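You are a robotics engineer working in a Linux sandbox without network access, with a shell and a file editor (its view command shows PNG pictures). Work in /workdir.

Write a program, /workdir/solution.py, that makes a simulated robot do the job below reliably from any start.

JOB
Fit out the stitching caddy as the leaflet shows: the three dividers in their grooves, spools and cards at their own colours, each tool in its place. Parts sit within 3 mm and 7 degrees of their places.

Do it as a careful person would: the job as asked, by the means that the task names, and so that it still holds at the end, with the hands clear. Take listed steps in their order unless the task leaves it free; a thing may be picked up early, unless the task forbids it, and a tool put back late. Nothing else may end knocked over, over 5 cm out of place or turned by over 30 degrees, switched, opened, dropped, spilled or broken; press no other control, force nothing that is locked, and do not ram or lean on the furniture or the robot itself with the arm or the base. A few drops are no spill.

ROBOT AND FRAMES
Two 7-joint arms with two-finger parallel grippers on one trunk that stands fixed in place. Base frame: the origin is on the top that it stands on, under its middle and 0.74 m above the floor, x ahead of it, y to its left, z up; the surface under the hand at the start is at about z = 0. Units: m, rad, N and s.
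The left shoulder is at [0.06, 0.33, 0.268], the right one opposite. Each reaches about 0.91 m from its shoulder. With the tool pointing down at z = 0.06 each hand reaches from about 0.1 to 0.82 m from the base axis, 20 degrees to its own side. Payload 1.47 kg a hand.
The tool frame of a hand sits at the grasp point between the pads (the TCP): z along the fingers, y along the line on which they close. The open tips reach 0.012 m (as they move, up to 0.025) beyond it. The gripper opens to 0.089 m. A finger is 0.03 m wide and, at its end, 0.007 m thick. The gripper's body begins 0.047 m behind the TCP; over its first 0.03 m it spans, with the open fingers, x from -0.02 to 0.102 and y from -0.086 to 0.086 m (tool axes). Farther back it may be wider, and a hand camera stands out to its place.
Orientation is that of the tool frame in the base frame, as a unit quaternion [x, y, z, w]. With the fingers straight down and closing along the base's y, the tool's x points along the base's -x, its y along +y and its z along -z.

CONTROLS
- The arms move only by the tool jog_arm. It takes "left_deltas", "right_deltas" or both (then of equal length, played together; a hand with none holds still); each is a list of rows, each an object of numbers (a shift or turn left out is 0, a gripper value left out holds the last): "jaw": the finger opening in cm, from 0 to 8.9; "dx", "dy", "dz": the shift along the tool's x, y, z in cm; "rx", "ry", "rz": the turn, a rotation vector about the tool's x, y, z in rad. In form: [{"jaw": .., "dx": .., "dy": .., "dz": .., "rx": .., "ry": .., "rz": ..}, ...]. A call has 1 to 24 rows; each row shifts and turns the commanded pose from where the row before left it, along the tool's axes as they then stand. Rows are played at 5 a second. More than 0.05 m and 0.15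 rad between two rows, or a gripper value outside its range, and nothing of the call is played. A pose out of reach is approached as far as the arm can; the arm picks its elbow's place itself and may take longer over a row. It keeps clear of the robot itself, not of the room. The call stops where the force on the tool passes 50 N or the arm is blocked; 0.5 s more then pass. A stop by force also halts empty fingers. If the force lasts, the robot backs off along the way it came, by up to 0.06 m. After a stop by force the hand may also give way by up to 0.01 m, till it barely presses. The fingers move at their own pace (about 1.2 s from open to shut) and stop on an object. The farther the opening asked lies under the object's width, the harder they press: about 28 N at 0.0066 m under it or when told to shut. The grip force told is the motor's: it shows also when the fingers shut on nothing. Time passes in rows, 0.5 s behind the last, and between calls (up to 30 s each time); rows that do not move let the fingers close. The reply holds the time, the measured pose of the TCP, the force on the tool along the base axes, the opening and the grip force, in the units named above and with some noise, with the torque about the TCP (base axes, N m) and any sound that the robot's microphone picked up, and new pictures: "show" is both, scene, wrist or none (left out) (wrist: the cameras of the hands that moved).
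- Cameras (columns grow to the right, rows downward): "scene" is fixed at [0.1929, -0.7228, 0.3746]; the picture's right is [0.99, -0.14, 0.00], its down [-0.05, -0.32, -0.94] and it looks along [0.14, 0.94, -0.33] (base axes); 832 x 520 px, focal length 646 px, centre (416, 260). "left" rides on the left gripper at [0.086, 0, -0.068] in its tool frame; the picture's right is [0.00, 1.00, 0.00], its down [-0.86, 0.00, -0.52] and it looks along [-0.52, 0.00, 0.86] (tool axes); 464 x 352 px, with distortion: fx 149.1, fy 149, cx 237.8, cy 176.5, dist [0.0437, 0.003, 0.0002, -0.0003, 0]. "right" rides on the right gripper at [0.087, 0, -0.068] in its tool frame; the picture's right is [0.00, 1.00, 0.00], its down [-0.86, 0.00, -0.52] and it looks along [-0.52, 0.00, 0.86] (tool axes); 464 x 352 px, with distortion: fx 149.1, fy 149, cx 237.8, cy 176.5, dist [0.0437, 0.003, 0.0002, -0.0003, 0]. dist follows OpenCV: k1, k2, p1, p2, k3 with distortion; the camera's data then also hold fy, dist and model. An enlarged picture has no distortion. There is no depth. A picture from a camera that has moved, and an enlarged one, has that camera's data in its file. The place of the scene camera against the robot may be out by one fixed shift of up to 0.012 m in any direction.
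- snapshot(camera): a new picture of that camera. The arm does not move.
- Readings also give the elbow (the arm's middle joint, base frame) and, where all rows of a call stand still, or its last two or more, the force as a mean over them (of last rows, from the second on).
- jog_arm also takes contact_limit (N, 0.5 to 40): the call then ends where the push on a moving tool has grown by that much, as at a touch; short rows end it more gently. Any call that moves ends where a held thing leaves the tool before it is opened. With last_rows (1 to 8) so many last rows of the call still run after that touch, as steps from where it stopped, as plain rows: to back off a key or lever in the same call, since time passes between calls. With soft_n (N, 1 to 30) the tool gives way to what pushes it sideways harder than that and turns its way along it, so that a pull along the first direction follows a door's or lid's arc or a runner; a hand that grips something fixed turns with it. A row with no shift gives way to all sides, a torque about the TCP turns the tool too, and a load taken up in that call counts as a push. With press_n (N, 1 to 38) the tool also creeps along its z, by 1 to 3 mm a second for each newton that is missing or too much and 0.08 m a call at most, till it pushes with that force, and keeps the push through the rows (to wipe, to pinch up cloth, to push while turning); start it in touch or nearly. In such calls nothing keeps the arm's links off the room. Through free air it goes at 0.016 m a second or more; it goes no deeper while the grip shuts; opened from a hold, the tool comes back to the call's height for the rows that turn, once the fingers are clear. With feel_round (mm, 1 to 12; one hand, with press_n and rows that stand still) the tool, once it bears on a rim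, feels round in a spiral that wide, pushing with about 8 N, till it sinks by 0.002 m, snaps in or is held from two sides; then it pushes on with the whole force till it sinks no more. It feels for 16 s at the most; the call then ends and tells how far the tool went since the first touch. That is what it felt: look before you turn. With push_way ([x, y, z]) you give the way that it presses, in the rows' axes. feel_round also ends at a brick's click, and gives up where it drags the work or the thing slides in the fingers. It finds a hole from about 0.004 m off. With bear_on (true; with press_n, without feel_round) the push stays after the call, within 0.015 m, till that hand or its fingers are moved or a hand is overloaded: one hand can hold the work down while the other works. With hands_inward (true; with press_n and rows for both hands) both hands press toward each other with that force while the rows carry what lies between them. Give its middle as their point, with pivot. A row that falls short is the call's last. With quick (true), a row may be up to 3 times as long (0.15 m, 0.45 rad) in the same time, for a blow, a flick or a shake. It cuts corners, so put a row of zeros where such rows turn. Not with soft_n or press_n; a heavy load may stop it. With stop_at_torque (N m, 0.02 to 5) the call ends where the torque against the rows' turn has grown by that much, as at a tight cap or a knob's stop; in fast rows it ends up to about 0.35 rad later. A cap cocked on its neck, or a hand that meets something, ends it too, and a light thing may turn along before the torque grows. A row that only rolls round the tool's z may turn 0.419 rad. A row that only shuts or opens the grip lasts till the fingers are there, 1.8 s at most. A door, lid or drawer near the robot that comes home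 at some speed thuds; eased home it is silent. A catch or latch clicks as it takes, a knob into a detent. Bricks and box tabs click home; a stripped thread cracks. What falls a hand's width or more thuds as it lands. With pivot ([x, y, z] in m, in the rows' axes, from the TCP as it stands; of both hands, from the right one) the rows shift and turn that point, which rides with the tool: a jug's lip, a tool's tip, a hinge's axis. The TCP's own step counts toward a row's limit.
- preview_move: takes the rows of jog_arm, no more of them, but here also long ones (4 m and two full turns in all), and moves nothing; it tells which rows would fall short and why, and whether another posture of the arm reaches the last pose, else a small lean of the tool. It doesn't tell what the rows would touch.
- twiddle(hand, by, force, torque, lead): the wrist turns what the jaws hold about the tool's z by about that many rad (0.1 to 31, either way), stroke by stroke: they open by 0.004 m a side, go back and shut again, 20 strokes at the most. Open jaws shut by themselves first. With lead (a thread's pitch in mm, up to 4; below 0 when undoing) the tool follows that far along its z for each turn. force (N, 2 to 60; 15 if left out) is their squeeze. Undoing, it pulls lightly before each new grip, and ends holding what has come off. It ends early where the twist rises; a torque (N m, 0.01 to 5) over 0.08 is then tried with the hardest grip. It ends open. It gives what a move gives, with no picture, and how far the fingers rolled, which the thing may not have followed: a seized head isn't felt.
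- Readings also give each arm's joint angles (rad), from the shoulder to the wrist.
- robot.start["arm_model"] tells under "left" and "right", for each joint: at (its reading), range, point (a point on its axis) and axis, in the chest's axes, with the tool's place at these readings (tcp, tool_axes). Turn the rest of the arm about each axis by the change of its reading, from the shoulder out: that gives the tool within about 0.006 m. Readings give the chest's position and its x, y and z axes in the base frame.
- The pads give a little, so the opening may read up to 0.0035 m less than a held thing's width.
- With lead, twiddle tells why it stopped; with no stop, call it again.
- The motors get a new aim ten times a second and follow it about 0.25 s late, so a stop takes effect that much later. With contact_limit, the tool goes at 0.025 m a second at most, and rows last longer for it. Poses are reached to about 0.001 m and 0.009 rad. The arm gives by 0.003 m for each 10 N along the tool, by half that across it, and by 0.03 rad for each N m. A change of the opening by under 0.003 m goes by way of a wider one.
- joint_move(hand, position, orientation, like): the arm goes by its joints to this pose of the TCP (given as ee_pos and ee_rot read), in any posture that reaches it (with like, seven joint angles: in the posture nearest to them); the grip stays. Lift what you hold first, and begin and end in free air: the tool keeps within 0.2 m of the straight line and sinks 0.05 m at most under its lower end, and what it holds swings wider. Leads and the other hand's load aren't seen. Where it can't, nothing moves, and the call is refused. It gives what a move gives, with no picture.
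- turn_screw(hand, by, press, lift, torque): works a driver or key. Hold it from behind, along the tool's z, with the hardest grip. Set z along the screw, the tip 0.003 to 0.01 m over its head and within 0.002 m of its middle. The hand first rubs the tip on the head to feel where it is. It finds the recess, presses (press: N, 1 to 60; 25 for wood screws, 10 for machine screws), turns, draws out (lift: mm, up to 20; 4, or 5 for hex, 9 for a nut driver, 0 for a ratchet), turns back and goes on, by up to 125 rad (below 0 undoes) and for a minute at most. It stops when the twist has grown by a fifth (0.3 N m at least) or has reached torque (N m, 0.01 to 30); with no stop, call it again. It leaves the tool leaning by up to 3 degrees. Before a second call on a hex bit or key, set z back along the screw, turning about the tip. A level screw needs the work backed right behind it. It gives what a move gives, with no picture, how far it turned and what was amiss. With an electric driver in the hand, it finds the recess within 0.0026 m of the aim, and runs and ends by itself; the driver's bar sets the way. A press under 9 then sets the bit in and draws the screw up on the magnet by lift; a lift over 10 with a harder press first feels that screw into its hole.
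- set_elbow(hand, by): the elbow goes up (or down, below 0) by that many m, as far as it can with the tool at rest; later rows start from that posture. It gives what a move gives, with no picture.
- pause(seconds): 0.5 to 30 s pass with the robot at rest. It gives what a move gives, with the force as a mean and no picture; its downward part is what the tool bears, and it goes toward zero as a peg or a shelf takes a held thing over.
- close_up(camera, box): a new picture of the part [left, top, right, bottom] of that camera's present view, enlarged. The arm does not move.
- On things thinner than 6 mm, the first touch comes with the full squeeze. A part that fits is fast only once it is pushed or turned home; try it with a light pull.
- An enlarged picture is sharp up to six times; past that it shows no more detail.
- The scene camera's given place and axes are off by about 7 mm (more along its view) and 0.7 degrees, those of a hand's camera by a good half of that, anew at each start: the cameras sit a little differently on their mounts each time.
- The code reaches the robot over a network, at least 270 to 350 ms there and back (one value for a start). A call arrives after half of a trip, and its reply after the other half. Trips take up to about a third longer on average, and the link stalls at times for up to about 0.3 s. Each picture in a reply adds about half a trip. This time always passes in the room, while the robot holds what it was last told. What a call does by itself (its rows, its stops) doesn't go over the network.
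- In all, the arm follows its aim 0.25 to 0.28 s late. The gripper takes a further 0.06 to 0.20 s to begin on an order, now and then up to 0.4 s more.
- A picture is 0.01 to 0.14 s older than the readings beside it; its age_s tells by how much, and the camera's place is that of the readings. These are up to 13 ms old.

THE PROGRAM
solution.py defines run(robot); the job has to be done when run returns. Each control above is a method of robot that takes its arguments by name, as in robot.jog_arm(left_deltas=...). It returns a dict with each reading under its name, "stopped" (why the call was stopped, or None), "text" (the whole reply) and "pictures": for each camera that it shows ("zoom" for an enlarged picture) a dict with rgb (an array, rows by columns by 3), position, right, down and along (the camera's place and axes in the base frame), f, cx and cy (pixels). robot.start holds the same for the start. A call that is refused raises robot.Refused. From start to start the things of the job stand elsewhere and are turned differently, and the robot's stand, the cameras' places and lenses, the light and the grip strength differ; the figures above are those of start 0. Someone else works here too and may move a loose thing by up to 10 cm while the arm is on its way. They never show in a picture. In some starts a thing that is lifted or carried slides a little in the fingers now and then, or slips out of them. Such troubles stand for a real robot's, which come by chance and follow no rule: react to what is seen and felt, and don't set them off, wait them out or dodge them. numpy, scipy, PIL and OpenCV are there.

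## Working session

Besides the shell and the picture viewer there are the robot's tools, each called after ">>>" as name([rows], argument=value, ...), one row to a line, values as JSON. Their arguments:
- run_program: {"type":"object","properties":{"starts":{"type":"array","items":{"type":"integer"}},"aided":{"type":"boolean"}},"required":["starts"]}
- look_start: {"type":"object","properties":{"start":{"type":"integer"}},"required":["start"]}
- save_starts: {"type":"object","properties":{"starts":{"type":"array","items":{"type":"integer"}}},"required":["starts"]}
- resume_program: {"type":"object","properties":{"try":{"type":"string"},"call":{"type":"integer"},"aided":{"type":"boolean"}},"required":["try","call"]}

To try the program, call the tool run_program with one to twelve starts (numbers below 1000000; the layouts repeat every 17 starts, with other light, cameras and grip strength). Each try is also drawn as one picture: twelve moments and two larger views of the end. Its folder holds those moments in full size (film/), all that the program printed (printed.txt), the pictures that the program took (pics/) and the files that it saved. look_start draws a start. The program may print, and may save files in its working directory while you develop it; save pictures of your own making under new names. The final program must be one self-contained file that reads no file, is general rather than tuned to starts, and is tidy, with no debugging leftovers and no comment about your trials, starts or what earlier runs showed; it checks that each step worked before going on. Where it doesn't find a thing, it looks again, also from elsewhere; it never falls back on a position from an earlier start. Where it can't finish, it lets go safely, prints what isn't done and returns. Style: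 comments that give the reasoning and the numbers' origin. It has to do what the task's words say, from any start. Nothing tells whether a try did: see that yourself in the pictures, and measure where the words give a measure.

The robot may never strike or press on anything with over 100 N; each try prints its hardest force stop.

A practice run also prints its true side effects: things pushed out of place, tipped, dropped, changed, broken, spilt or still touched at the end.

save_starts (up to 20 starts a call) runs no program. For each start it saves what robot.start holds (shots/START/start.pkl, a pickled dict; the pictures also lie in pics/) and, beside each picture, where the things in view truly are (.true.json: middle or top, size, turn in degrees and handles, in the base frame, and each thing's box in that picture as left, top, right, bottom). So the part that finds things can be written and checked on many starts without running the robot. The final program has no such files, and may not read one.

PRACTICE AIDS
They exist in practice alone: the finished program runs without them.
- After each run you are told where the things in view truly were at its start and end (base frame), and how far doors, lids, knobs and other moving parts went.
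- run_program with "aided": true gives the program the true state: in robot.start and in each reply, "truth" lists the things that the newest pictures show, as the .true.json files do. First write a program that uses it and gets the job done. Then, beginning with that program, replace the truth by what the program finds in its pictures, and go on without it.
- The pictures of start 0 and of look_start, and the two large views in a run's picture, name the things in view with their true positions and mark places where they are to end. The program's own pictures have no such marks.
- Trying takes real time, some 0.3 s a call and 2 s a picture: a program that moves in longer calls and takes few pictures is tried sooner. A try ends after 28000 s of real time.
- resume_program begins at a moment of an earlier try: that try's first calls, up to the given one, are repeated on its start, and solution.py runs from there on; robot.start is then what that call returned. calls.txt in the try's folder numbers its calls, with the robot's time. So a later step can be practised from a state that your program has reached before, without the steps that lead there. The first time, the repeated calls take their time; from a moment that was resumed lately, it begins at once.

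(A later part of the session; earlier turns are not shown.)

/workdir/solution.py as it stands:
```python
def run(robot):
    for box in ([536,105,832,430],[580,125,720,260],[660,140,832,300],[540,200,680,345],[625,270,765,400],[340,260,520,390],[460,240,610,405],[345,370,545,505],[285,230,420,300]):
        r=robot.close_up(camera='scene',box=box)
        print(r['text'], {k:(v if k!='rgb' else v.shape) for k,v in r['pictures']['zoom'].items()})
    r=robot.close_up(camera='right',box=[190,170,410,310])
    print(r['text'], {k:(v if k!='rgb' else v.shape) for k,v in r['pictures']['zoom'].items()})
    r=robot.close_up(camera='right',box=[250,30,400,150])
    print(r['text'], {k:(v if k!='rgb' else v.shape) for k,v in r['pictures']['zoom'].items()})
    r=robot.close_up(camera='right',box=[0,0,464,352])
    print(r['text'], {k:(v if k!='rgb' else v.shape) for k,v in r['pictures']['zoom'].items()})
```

```bash
cd /workdir; ls -R runs/003_start0; cat runs/003_start0/calls.txt
```

```text
runs/003_start0:
calls.txt
film
film.png
pics
printed.txt
solution.py

runs/003_start0/film:
00_0s.png
01_0s.png
02_0s.png
03_6s.png
04_6s.png
05_6s.png
06_6s.png
07_6s.png
08_6s.png
09_6s.png
10_6s.png
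11_6s.png

runs/003_start0/pics:
000_left.json
000_left.png
000_right.json
000_right.png
000_scene.json
000_scene.png
001_zoom.json
001_zoom.png
002_zoom.json
002_zoom.png
003_zoom.json
003_zoom.png
004_zoom.json
004_zoom.png
005_zoom.json
005_zoom.png
006_zoom.json
006_zoom.png
007_zoom.json
007_zoom.png
008_zoom.json
008_zoom.png
009_zoom.json
009_zoom.png
010_zoom.json
010_zoom.png
011_zoom.json
011_zoom.png
012_zoom.json
012_zoom.png
1 0.2 s close_up
2 0.7 s close_up
3 1.1 s close_up
4 1.6 s close_up
5 2.0 s close_up
6 2.5 s close_up
7 3.0 s close_up
8 3.5 s close_up
9 3.9 s close_up
10 4.4 s close_up
11 4.8 s close_up
12 5.3 s close_up
```

View /workdir/runs/003_start0/film.png

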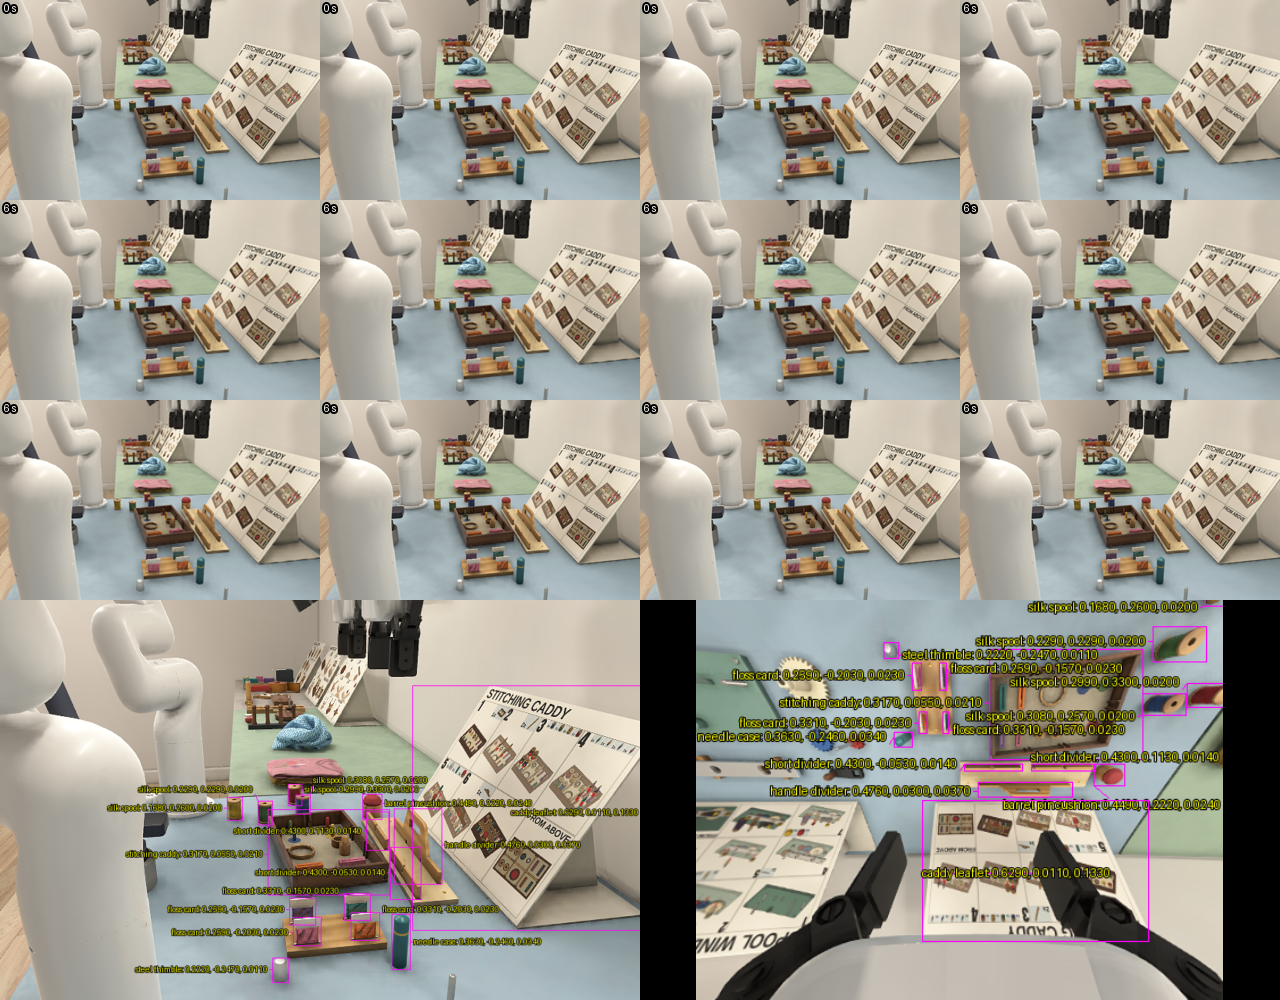

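View /workdir/runs/003_start0/pics/001_zoom.png

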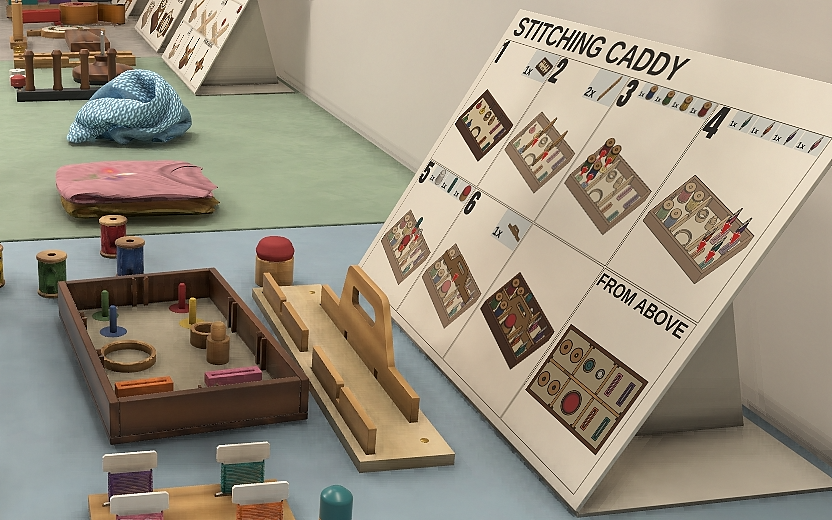

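View /workdir/runs/003_start0/pics/006_zoom.png

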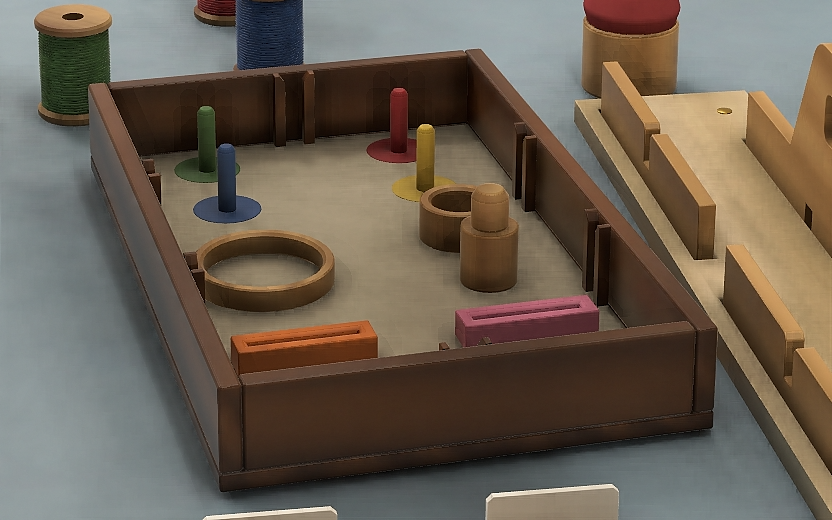

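View /workdir/runs/003_start0/pics/007_zoom.png

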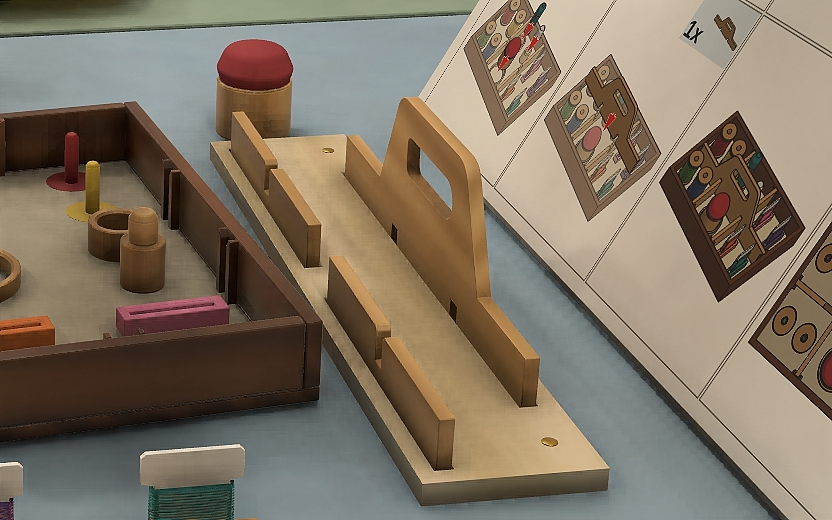

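View /workdir/runs/003_start0/pics/008_zoom.png

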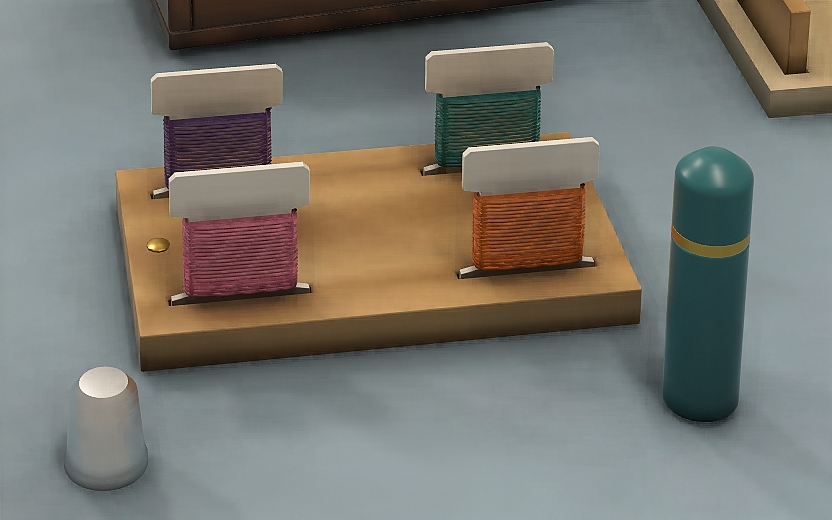

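View /workdir/runs/003_start0/pics/011_zoom.png

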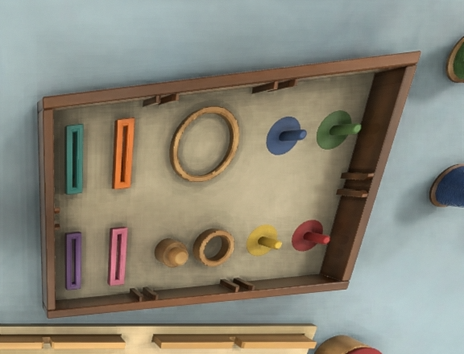

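View /workdir/runs/003_start0/pics/003_zoom.png

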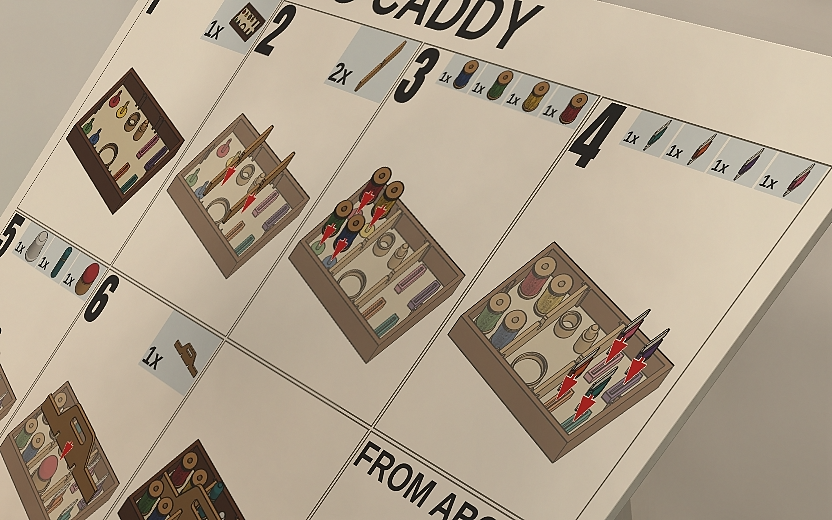

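View /workdir/runs/003_start0/pics/004_zoom.png

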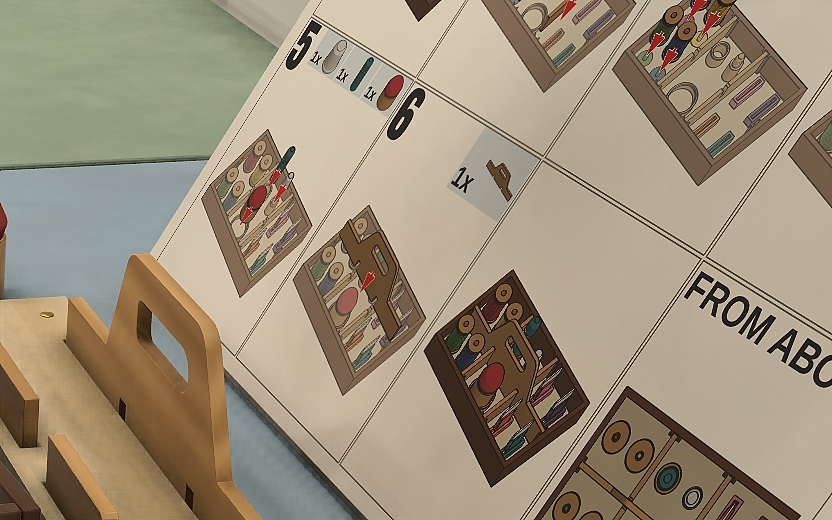

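View /workdir/runs/003_start0/pics/005_zoom.png

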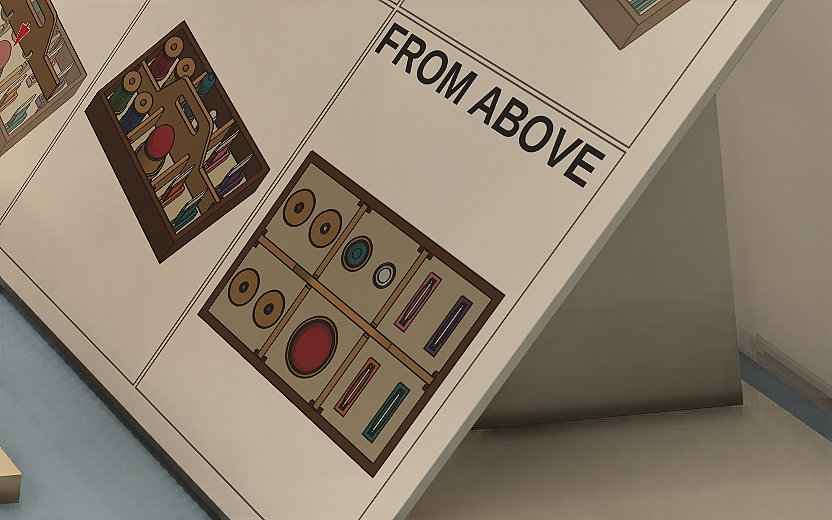

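View /workdir/dev/mont0.png

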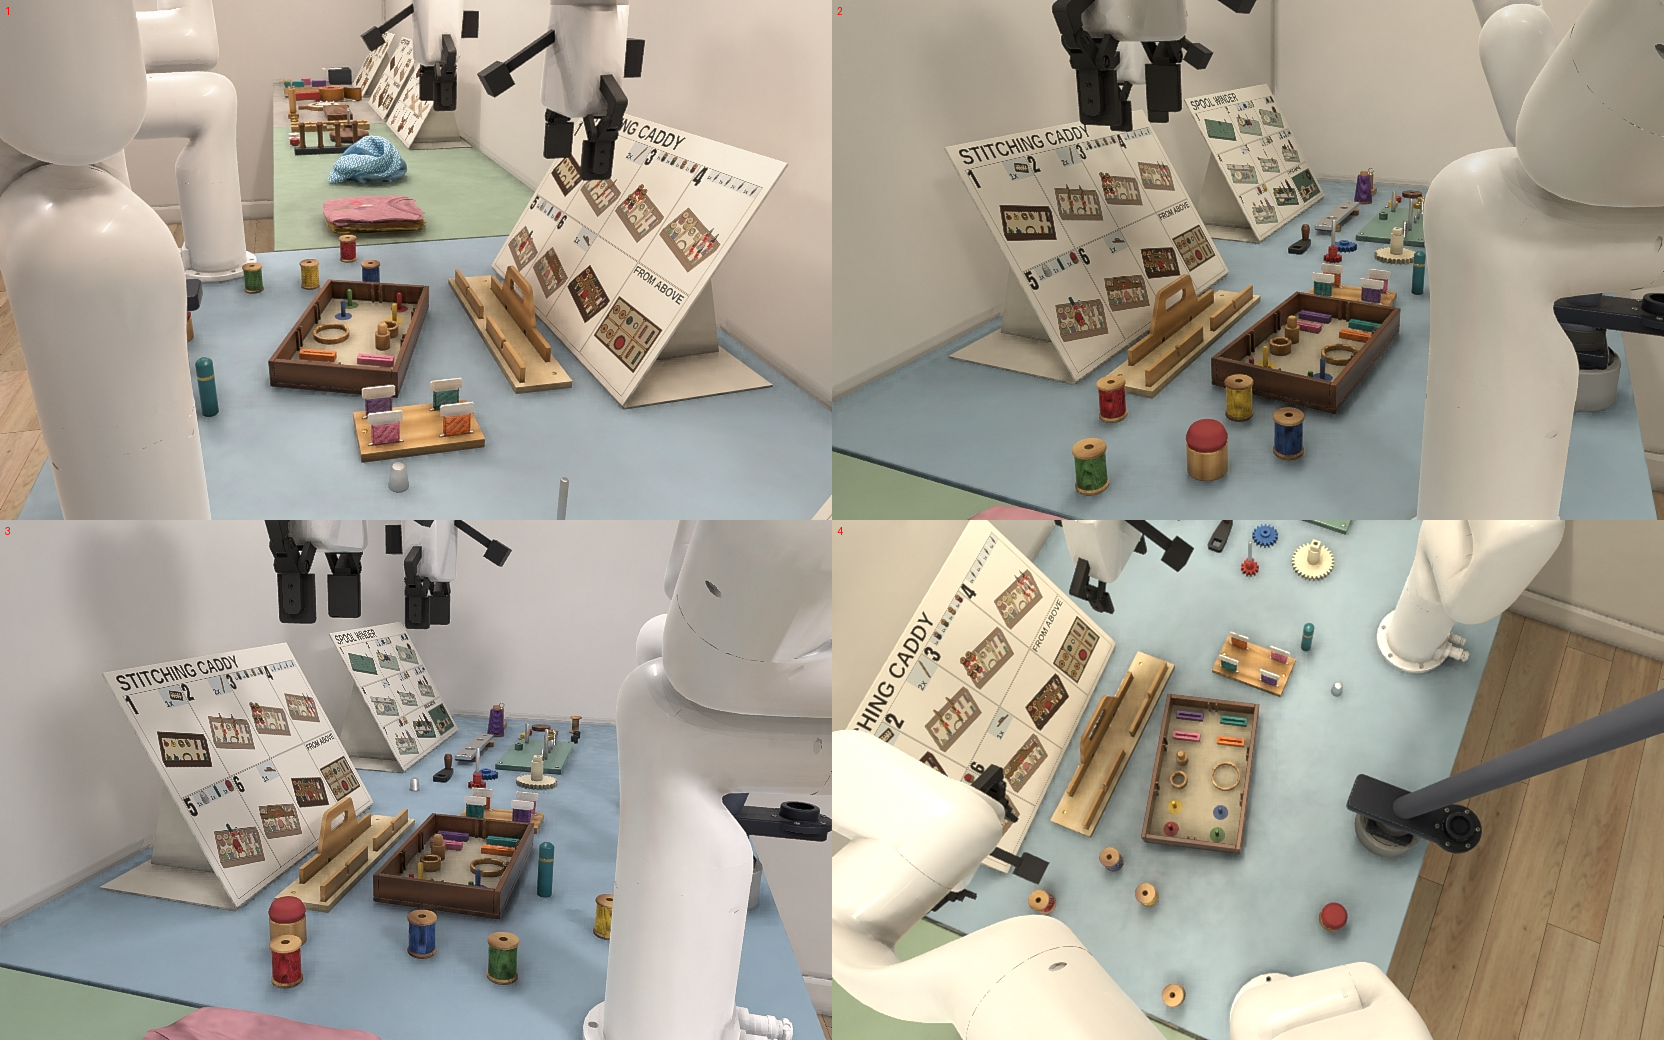

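View /workdir/dev/mont1.png

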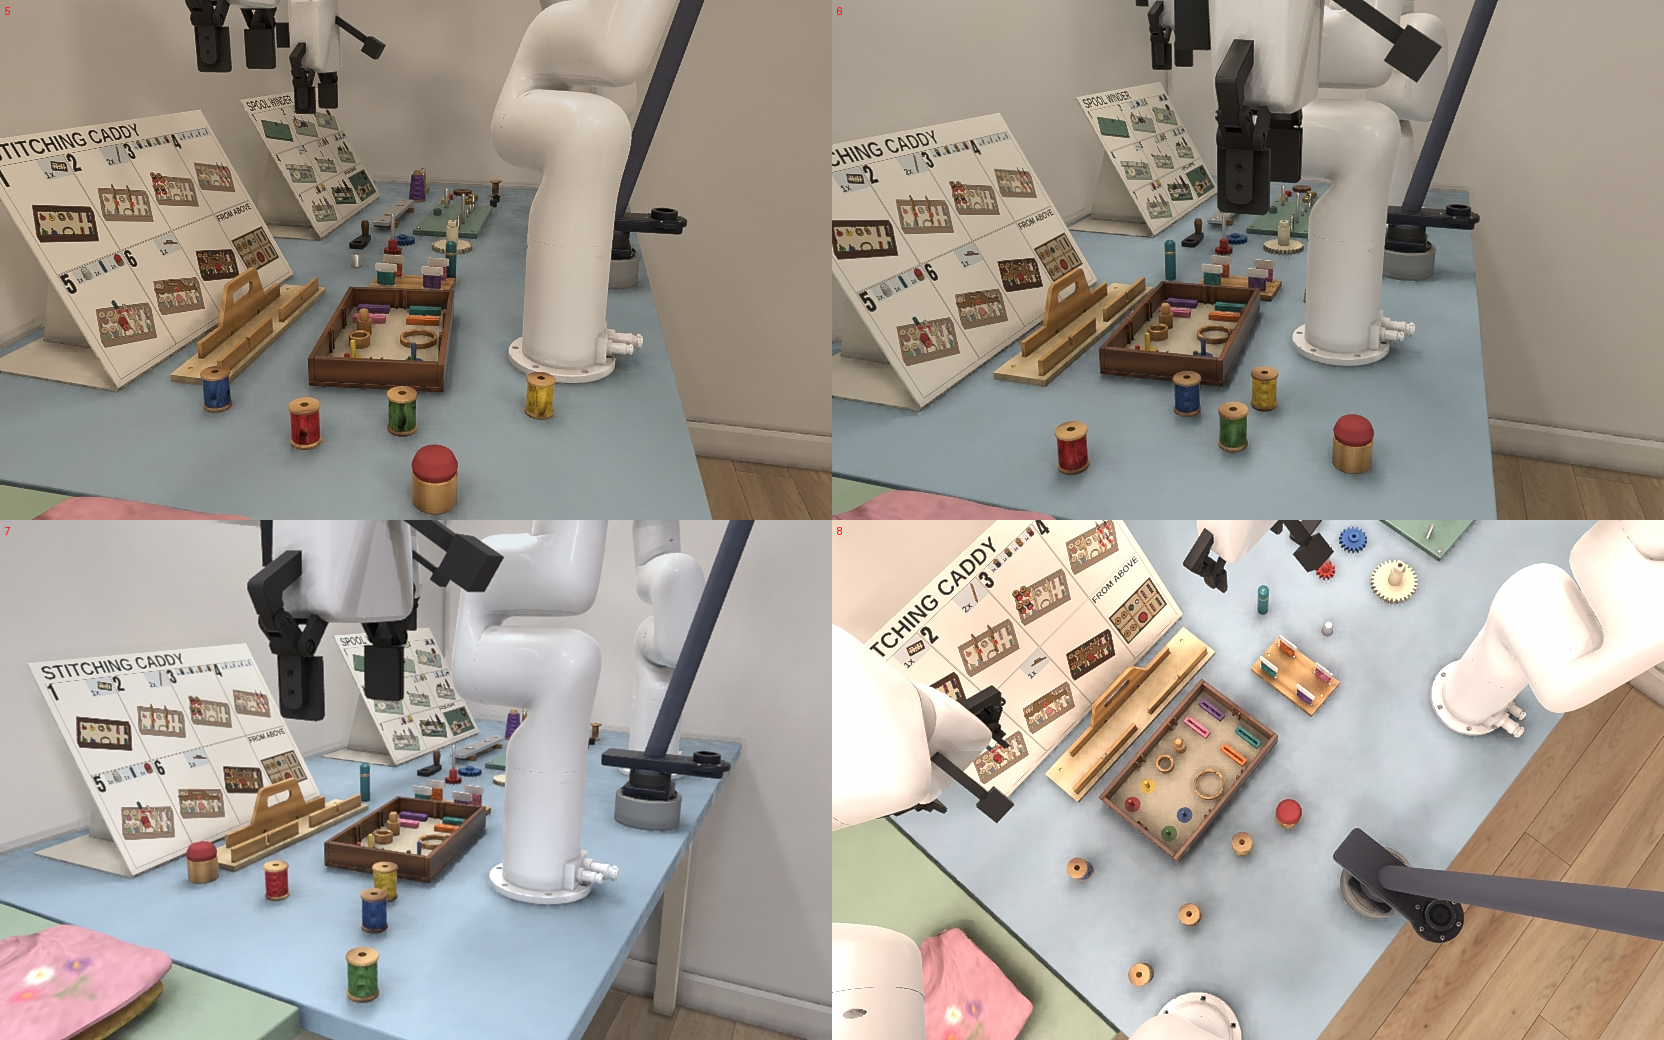

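View /workdir/dev/mont2.png

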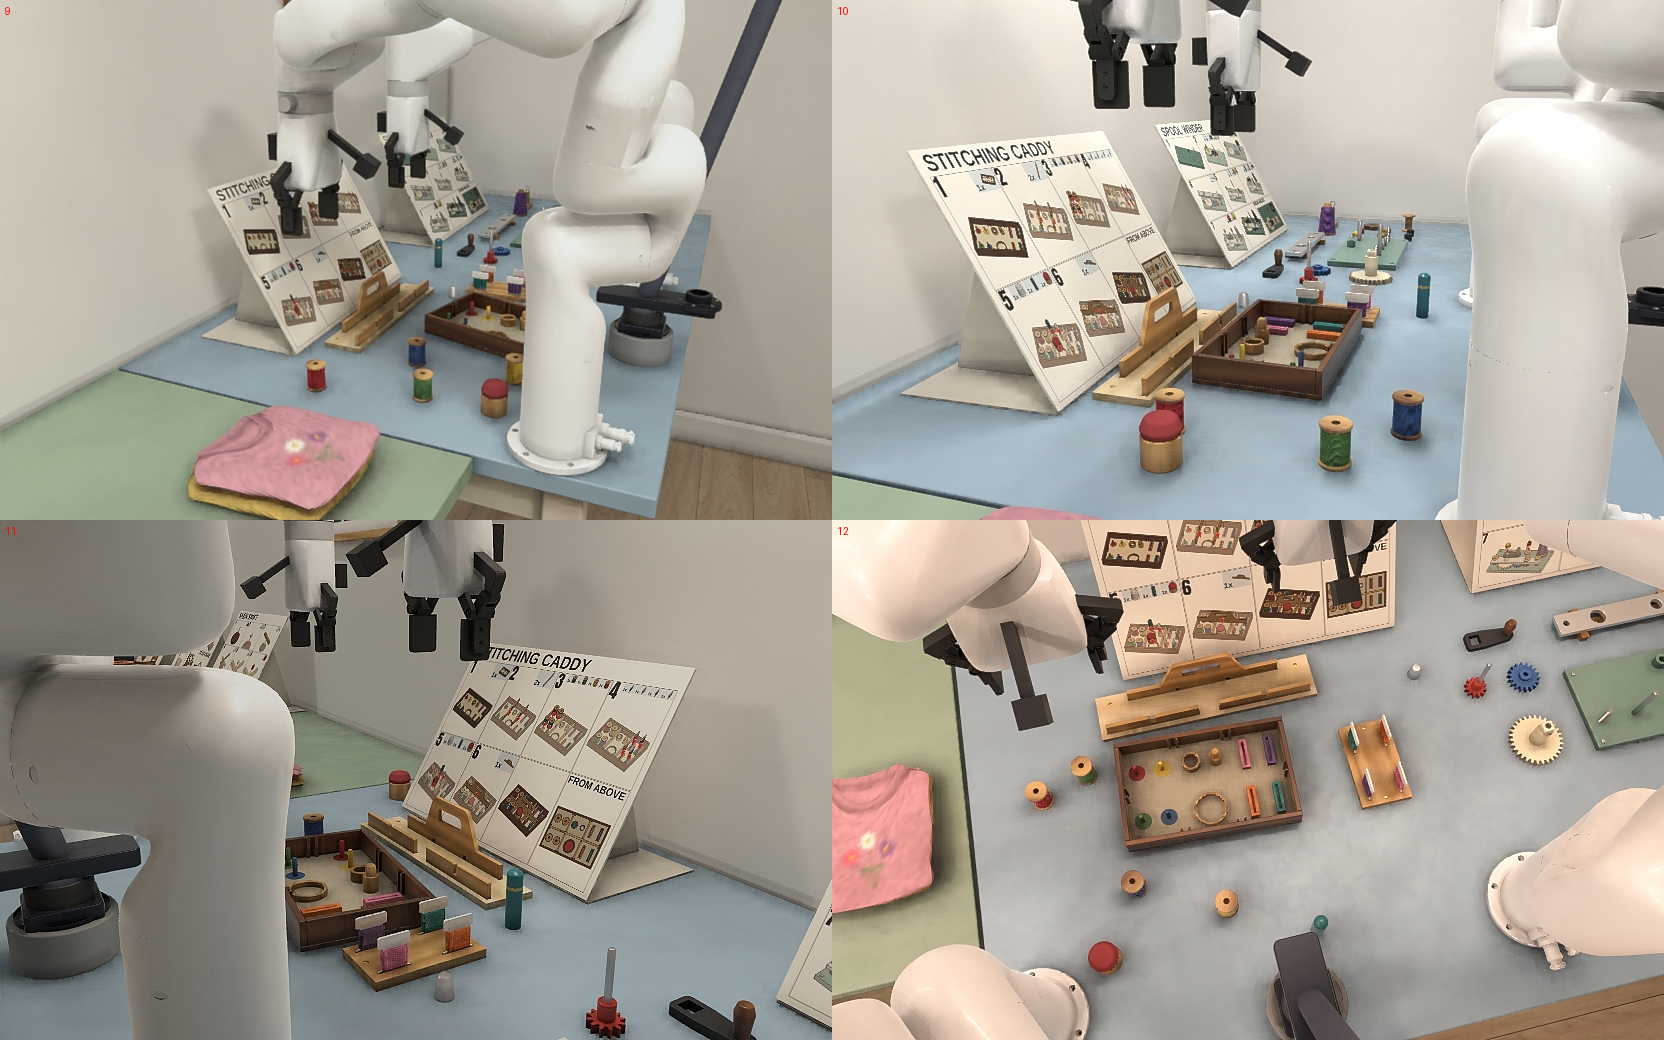

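View /workdir/dev/mont3.png

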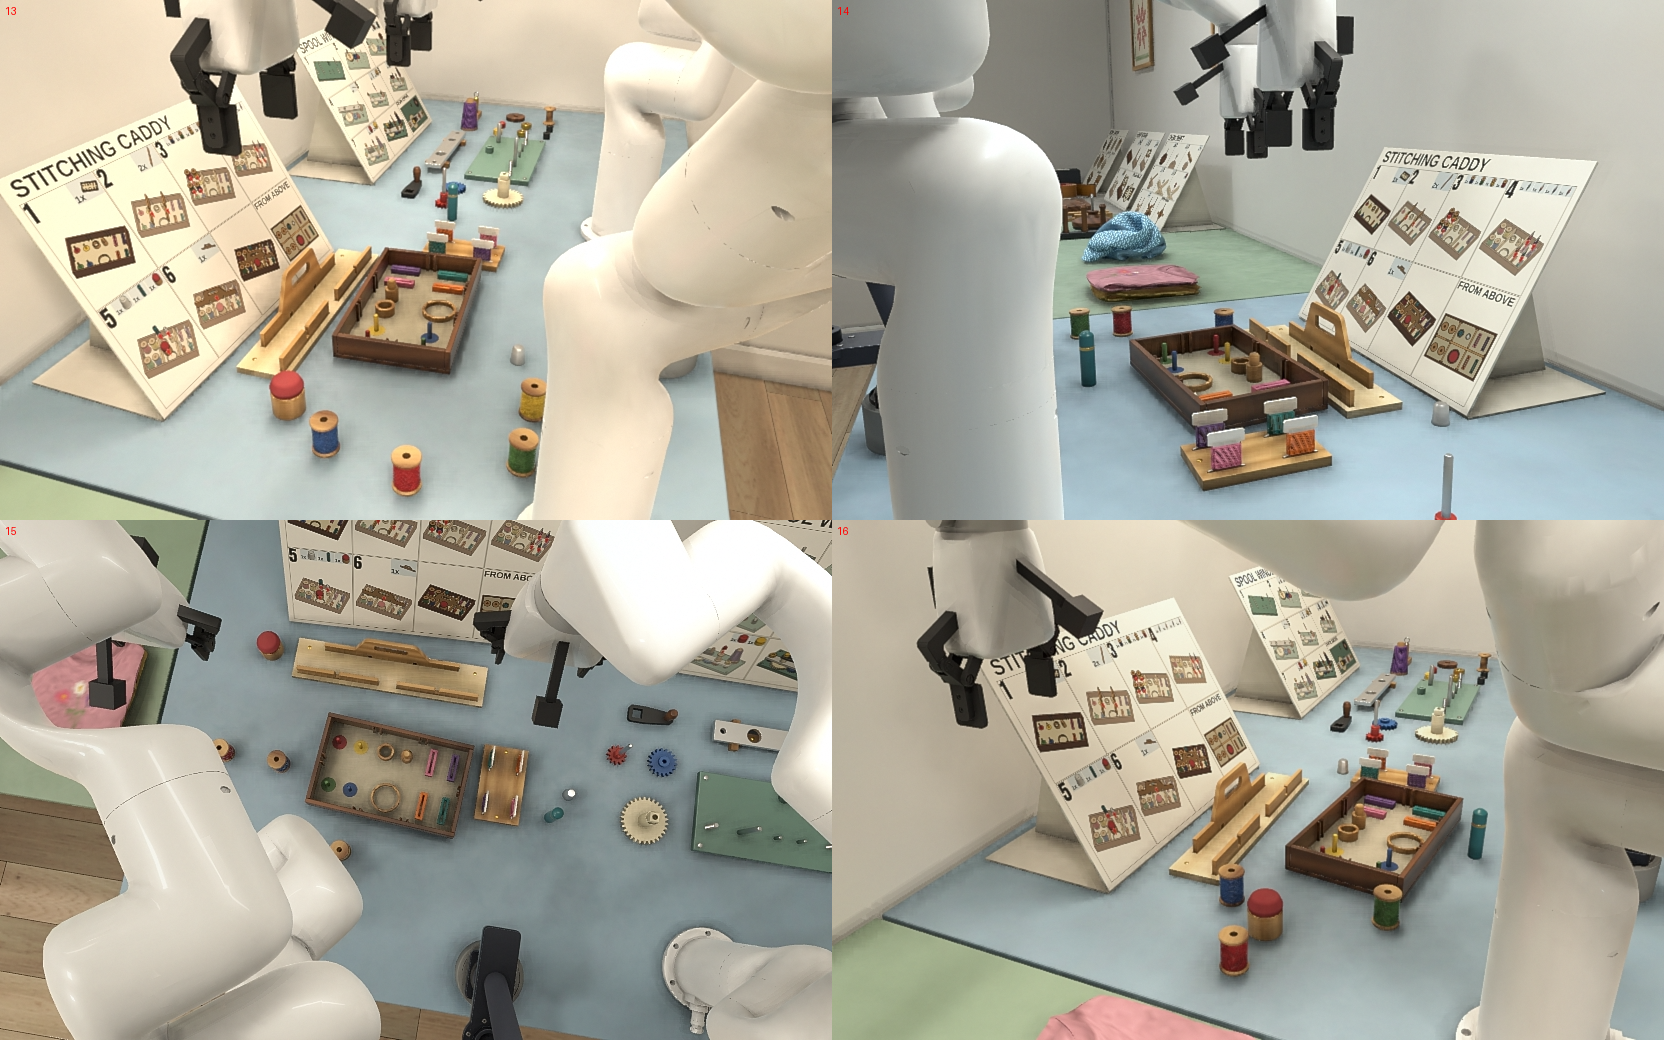

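```bash
cd /workdir; cat > dev/base0.py <<'E'
import numpy as np, pickle, time
from scipy.spatial.transform import Rotation as Rot
def down(yaw, tilt=0.0, roll=0.0):
    # yaw 0: tool x along -base x
    return Rot.from_euler('z',yaw).as_matrix()@np.diag([-1.,1.,-1.])@Rot.from_euler('y',tilt).as_matrix()@Rot.from_euler('x',roll).as_matrix()
class B:
    def __init__(s,robot):
        s.r=robot; s.st=dict(robot.start); s.log=[]
    def upd(s,r):
        s.st.update({k:v for k,v in r.items() if k!='pictures'}); return r
    def pose(s,h):
        return np.array(s.st[h+'_ee_pos']), Rot.from_quat(s.st[h+'_ee_rot']).as_matrix()
    def rows(s,h,p,R,jaw=None,step=0.04,astep=0.12):
        p0,R0=s.pose(h); rv=Rot.from_matrix(R0.T@R).as_rotvec(); d=np.array(p)-p0
        n=int(max(1,np.ceil(np.linalg.norm(d)/step),np.ceil(np.linalg.norm(rv)/astep)))
        out=[]
        for i in range(n):
            Ri=R0@Rot.from_rotvec(rv*i/n).as_matrix(); t=Ri.T@d/n*100
            row=dict(dx=t[0],dy=t[1],dz=t[2],rx=rv[0]/n,ry=rv[1]/n,rz=rv[2]/n)
            if jaw is not None: row['jaw']=jaw*100
            out.append({k:float(v) for k,v in row.items()})
        return out
    def go(s,h,p,R,jaw=None,step=0.04,**kw):
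        rows=s.rows(h,p,R,jaw,step)
        for i in range(0,len(rows),24):
            t=time.time()
            r=s.upd(s.r.jog_arm(**{h+'_deltas':rows[i:i+24]},**kw))
        p1,R1=s.pose(h)
        print(h,'go',np.round(p,3),'err mm',np.round((p1-p)*1000,1),'mrad',np.round(Rot.from_matrix(R1@R.T).as_rotvec()*1000,1),r['stopped'],'F',r[h+'_wrist_force'],'open',r[h+'_opening'],'q',r[h+'_joint angles'],'t',r['clock'])
        return r
    def jaw(s,h,w):
        r=s.upd(s.r.jog_arm(**{h+'_deltas':[{'jaw':w*100}]})); print('jaw',w,r[h+'_opening'],r[h+'_gripper_force'],r['clock']); return r
    def zoom(s,cam,box,tag=''):
        r=s.r.close_up(camera=cam,box=[int(round(b)) for b in box]); pic=r['pictures']['zoom']
        s.log.append(dict(tag=tag,cam=cam,pic=pic,st={k:v for k,v in s.st.items() if k not in('pictures','arm_model')},keys=list(r.keys())))
        return pic
    def snap(s,cam,tag=''):
        r=s.r.snapshot(camera=cam); pic=r['pictures'][cam]
        s.log.append(dict(tag=tag,cam=cam,pic=pic,st={k:v for k,v in s.st.items() if k not in('pictures','arm_model')},keys=list(r.keys())))
        return pic
    def look(s,h,P,half,tag=''):
        p,R=s.pose(h); c=p+R@[0.086,0,-0.068]; A=R@np.array([[0,1,0],[-.8556,0,-.5176],[-.5176,0,.8556]]).T
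        v=A.T@(np.array(P)-c); x=v[:2]/v[2]; r2=x@x; x=x*(1+.0437*r2+.003*r2*r2); u=x*149+[237.8,176.5]; w=max(149*half/v[2],38)
        b=[u[0]-w,u[1]-w*.76,u[0]+w,u[1]+w*.76]
        b=[max(b[0],0),max(b[1],0),min(b[2],464),min(b[3],352)]
        return s.zoom(h,b,tag)
    def save(s,name): pickle.dump(s.log,open(name,'wb'))
E
cat dev/base0.py > solution.py; cat >> solution.py <<'E'
def run(robot):
    b=B(robot); D=np.radians
    print(robot.preview_move(right_deltas=[dict(dx=-100.0)])['text'])
    print(robot.preview_move(right_deltas=[dict(dx=10.0),dict(dz=10.0)]))
    r=robot.close_up(camera='right',box=[250,30,400,150]); print({k:v for k,v in r.items() if k!='pictures'})
    r=robot.snapshot(camera='right'); print({k:v for k,v in r.items() if k!='pictures'})
    b.go('left',[0.3,0.5,0.33],down(0))
    C=np.array([0.317,0.055,0.01]); th=D(-84); U=np.array([np.cos(th),np.sin(th),0]); V=np.array([-np.sin(th),np.cos(th),0])
    h='right'
    for yaw,tilt,dist in [(0,0,0.22),(0,-20,0.2),(45,0,0.2),(90,0,0.22),(90,-20,0.17),(135,0,0.2),(45,-15,.27),(-45,0,0.2),(-90,0,0.22),(-90,-20,0.17)]:
        R=down(D(yaw),D(tilt))
        ray=R@np.array([-np.sin(D(15)),0,np.cos(D(15))])
        cam=C-ray*dist
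        p=cam-R@[0.086,0,-0.068]
        r=b.go(h,p,R)
        if yaw==0 and tilt==0: print(r['text'])
        b.go(h,p,R)
        b.look(h,C,0.17,'caddy')
        for u in (-0.075,0,0.075):
            b.look(h,C+U*u,0.09,'part')
    b.go(h,[0.3,-0.1,0.25],down(0))
    for w in (0.089,0.06,0.04,0.02,0.01,0.0):
        b.jaw(h,w); b.snap(h,'fing'); b.zoom(h,[158,150,318,272],'fing')
    b.save('exp1.pkl')
E
```

```text
(no output)
```

>>> run_program(starts=[0])

```text
start 0: the program ran to its end; ended at 73 s after 84 calls; force stops 0; side effects: none; picture: runs/004_start0/film.png
truly, at the start (base frame, m): stitching caddy middle [0.317, 0.055, 0.021], turned -84.0 degrees; handle divider middle [0.476, 0.03, 0.037], turned -90.0 degrees; short divider middle [0.43, 0.113, 0.014], turned -90.0 degrees; short divider middle [0.43, -0.053, 0.014], turned -90.0 degrees; silk spool middle [0.299, 0.33, 0.02], turned 86.0 degrees; silk spool middle [0.168, 0.26, 0.02], turned 158.0 degrees; silk spool middle [0.229, 0.229, 0.02], turned 137.0 degrees; silk spool middle [0.308, 0.257, 0.02], turned 162.0 degrees; floss card middle [0.259, -0.203, 0.023], turned -90.0 degrees; floss card middle [0.259, -0.157, 0.023], turned -90.0 degrees; floss card middle [0.331, -0.203, 0.023], turned -90.0 degrees; floss card middle [0.331, -0.157, 0.023], turned -90.0 degrees; barrel pincushion middle [0.449, 0.222, 0.024], turned 96.0 degrees; needle case middle [0.363, -0.246, 0.034], turned -77.0 degrees; steel thimble middle [0.222, -0.247, 0.011], turned -178.0 degrees; caddy leaflet middle [0.629, 0.011, 0.133], turned -89.0 degrees
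truly, at the end (base frame, m): stitching caddy middle [0.317, 0.055, 0.021], turned -84.0 degrees; handle divider middle [0.476, 0.03, 0.037], turned -90.0 degrees; short divider middle [0.43, 0.113, 0.014], turned -90.0 degrees; short divider middle [0.43, -0.053, 0.014], turned -90.0 degrees; silk spool middle [0.299, 0.33, 0.02], turned 86.0 degrees; silk spool middle [0.168, 0.26, 0.02], turned 158.0 degrees; silk spool middle [0.229, 0.229, 0.02], turned 137.0 degrees; silk spool middle [0.308, 0.257, 0.02], turned 162.0 degrees; floss card middle [0.259, -0.203, 0.023], turned -90.0 degrees; floss card middle [0.259, -0.157, 0.023], turned -90.0 degrees; floss card middle [0.331, -0.203, 0.023], turned -90.0 degrees; floss card middle [0.331, -0.157, 0.023], turned -90.0 degrees; barrel pincushion middle [0.449, 0.222, 0.024], turned 96.0 degrees; needle case middle [0.363, -0.246, 0.034], turned -77.0 degrees; steel thimble middle [0.222, -0.247, 0.011], turned -178.0 degrees; folded t-shirt middle [0.345, 0.516, 0.03], turned -89.0 degrees
one F [-0.4, 0.8, 0.7] open 0.0887 q [-0.258, 0.867, 1.552, 2.018, -0.918, 1.271, -3.061] t 22.9
right go [0.317 0.062 0.115] err mm [-0.9  0.5  0.1] mrad [-5.3 -6.6  4.6] None F [-0.2, -0.5, -0.6] open 0.0887 q [-0.6, 0.993, 1.567, 2.372, -1.204, 0.824, -3.004] t 26.3
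right go [0.317 0.062 0.115] err mm [ 1.2  0.  -0.1] mrad [4.9 4.2 0.7] None F [-0.1, -0.2, 0.1] open 0.0887 q [-0.607, 1.004, 1.562, 2.372, -1.203, 0.817, -3.012] t 27.4
right go [0.293 0.079 0.135] err mm [ 18.6 -15.  -16.5] mrad [ 248.2  109.1 -613. ] None F [-0.5, -0.2, 0.0] open 0.0887 q [-0.391, 1.883, 1.892, 2.281, -1.655, 1.751, -3.063] t 30.8
right go [0.293 0.079 0.135] err mm [ 19.  -15.1 -16.9] mrad [ 243.7  104.1 -613.4] None F [0.3, 0.5, 0.6] open 0.0887 q [-0.414, 1.798, 1.854, 2.278, -1.607, 1.676, -3.058] t 32.0
right go [0.293 0.031 0.2  ] err mm [ 0.5 -0.   1. ] mrad [ 2.  -4.3 -1. ] None F [0.0, -0.7, -0.4] open 0.0887 q [-0.422, 1.513, 2.039, 2.358, -1.443, 1.752, -1.983] t 36.3
right go [0.293 0.031 0.2  ] err mm [-0.5  0.4 -0.3] mrad [-4.9  5.7  3. ] None F [-0.1, -0.3, -0.5] open 0.0887 q [-0.417, 1.511, 2.035, 2.349, -1.433, 1.756, -1.986] t 37.3
right go [0.341 0.031 0.135] err mm [ 0.5 -0.1  0.2] mrad [-2.3 -5.5  4. ] None F [0.1, 0.3, -0.5] open 0.0887 q [-0.368, 1.466, 1.822, 2.112, -1.354, 1.733, -0.586] t 42.8
right go [0.341 0.031 0.135] err mm [-1.  -0.9  0.3] mrad [-1.8  0.8 -3.1] None F [0.3, -0.3, -0.4] open 0.0887 q [-0.372, 1.47, 1.824, 2.114, -1.349, 1.733, -0.581] t 43.8
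right go [0.317 0.026 0.155] err mm [0.4 0.7 0.3] mrad [5.7 0.  2.8] None F [-0.2, 0.9, 0.5] open 0.0887 q [-0.398, 1.386, 1.848, 2.162, -1.264, 1.684, 0.236] t 47.9
right go [0.317 0.026 0.155] err mm [-0.5 -0.6 -0.3] mrad [-1.4  1.4  2.8] None F [-0.3, -0.7, -0.4] open 0.0887 q [-0.396, 1.382, 1.847, 2.161, -1.257, 1.689, 0.234] t 48.9
right go [0.317 0.048 0.115] err mm [ 1.5 -0.2  0. ] mrad [-2.2  3.2 -6.3] None F [-0.8, -0.9, -0.3] open 0.0887 q [-0.035, 1.267, 1.621, 1.824, -1.18, 1.883, 0.239] t 52.3
right go [0.317 0.048 0.115] err mm [-1.1  0.5 -1. ] mrad [-0.5 -8.1  2.9] None F [-0.7, -1.0, 0.6] open 0.0887 q [-0.033, 1.265, 1.621, 1.836, -1.189, 1.88, 0.243] t 53.4
right go [ 0.3  -0.1   0.25] err mm [ 0.9 -1.3 -0.9] mrad [6. 0. 0.] None F [-0.2, -0.3, 0.3] open 0.0887 q [-0.599, 1.602, 2.272, 2.306, -1.08, 2.091, -1.312] t 58.9
jaw 0.089 0.0887 0.1 59.9
jaw 0.06 0.0597 0.0 62.4
jaw 0.04 0.0401 0.2 64.8
jaw 0.02 0.0201 0.1 67.2
jaw 0.01 0.0099 0.0 69.5
jaw 0.0 0.0 22.8 71.9
```

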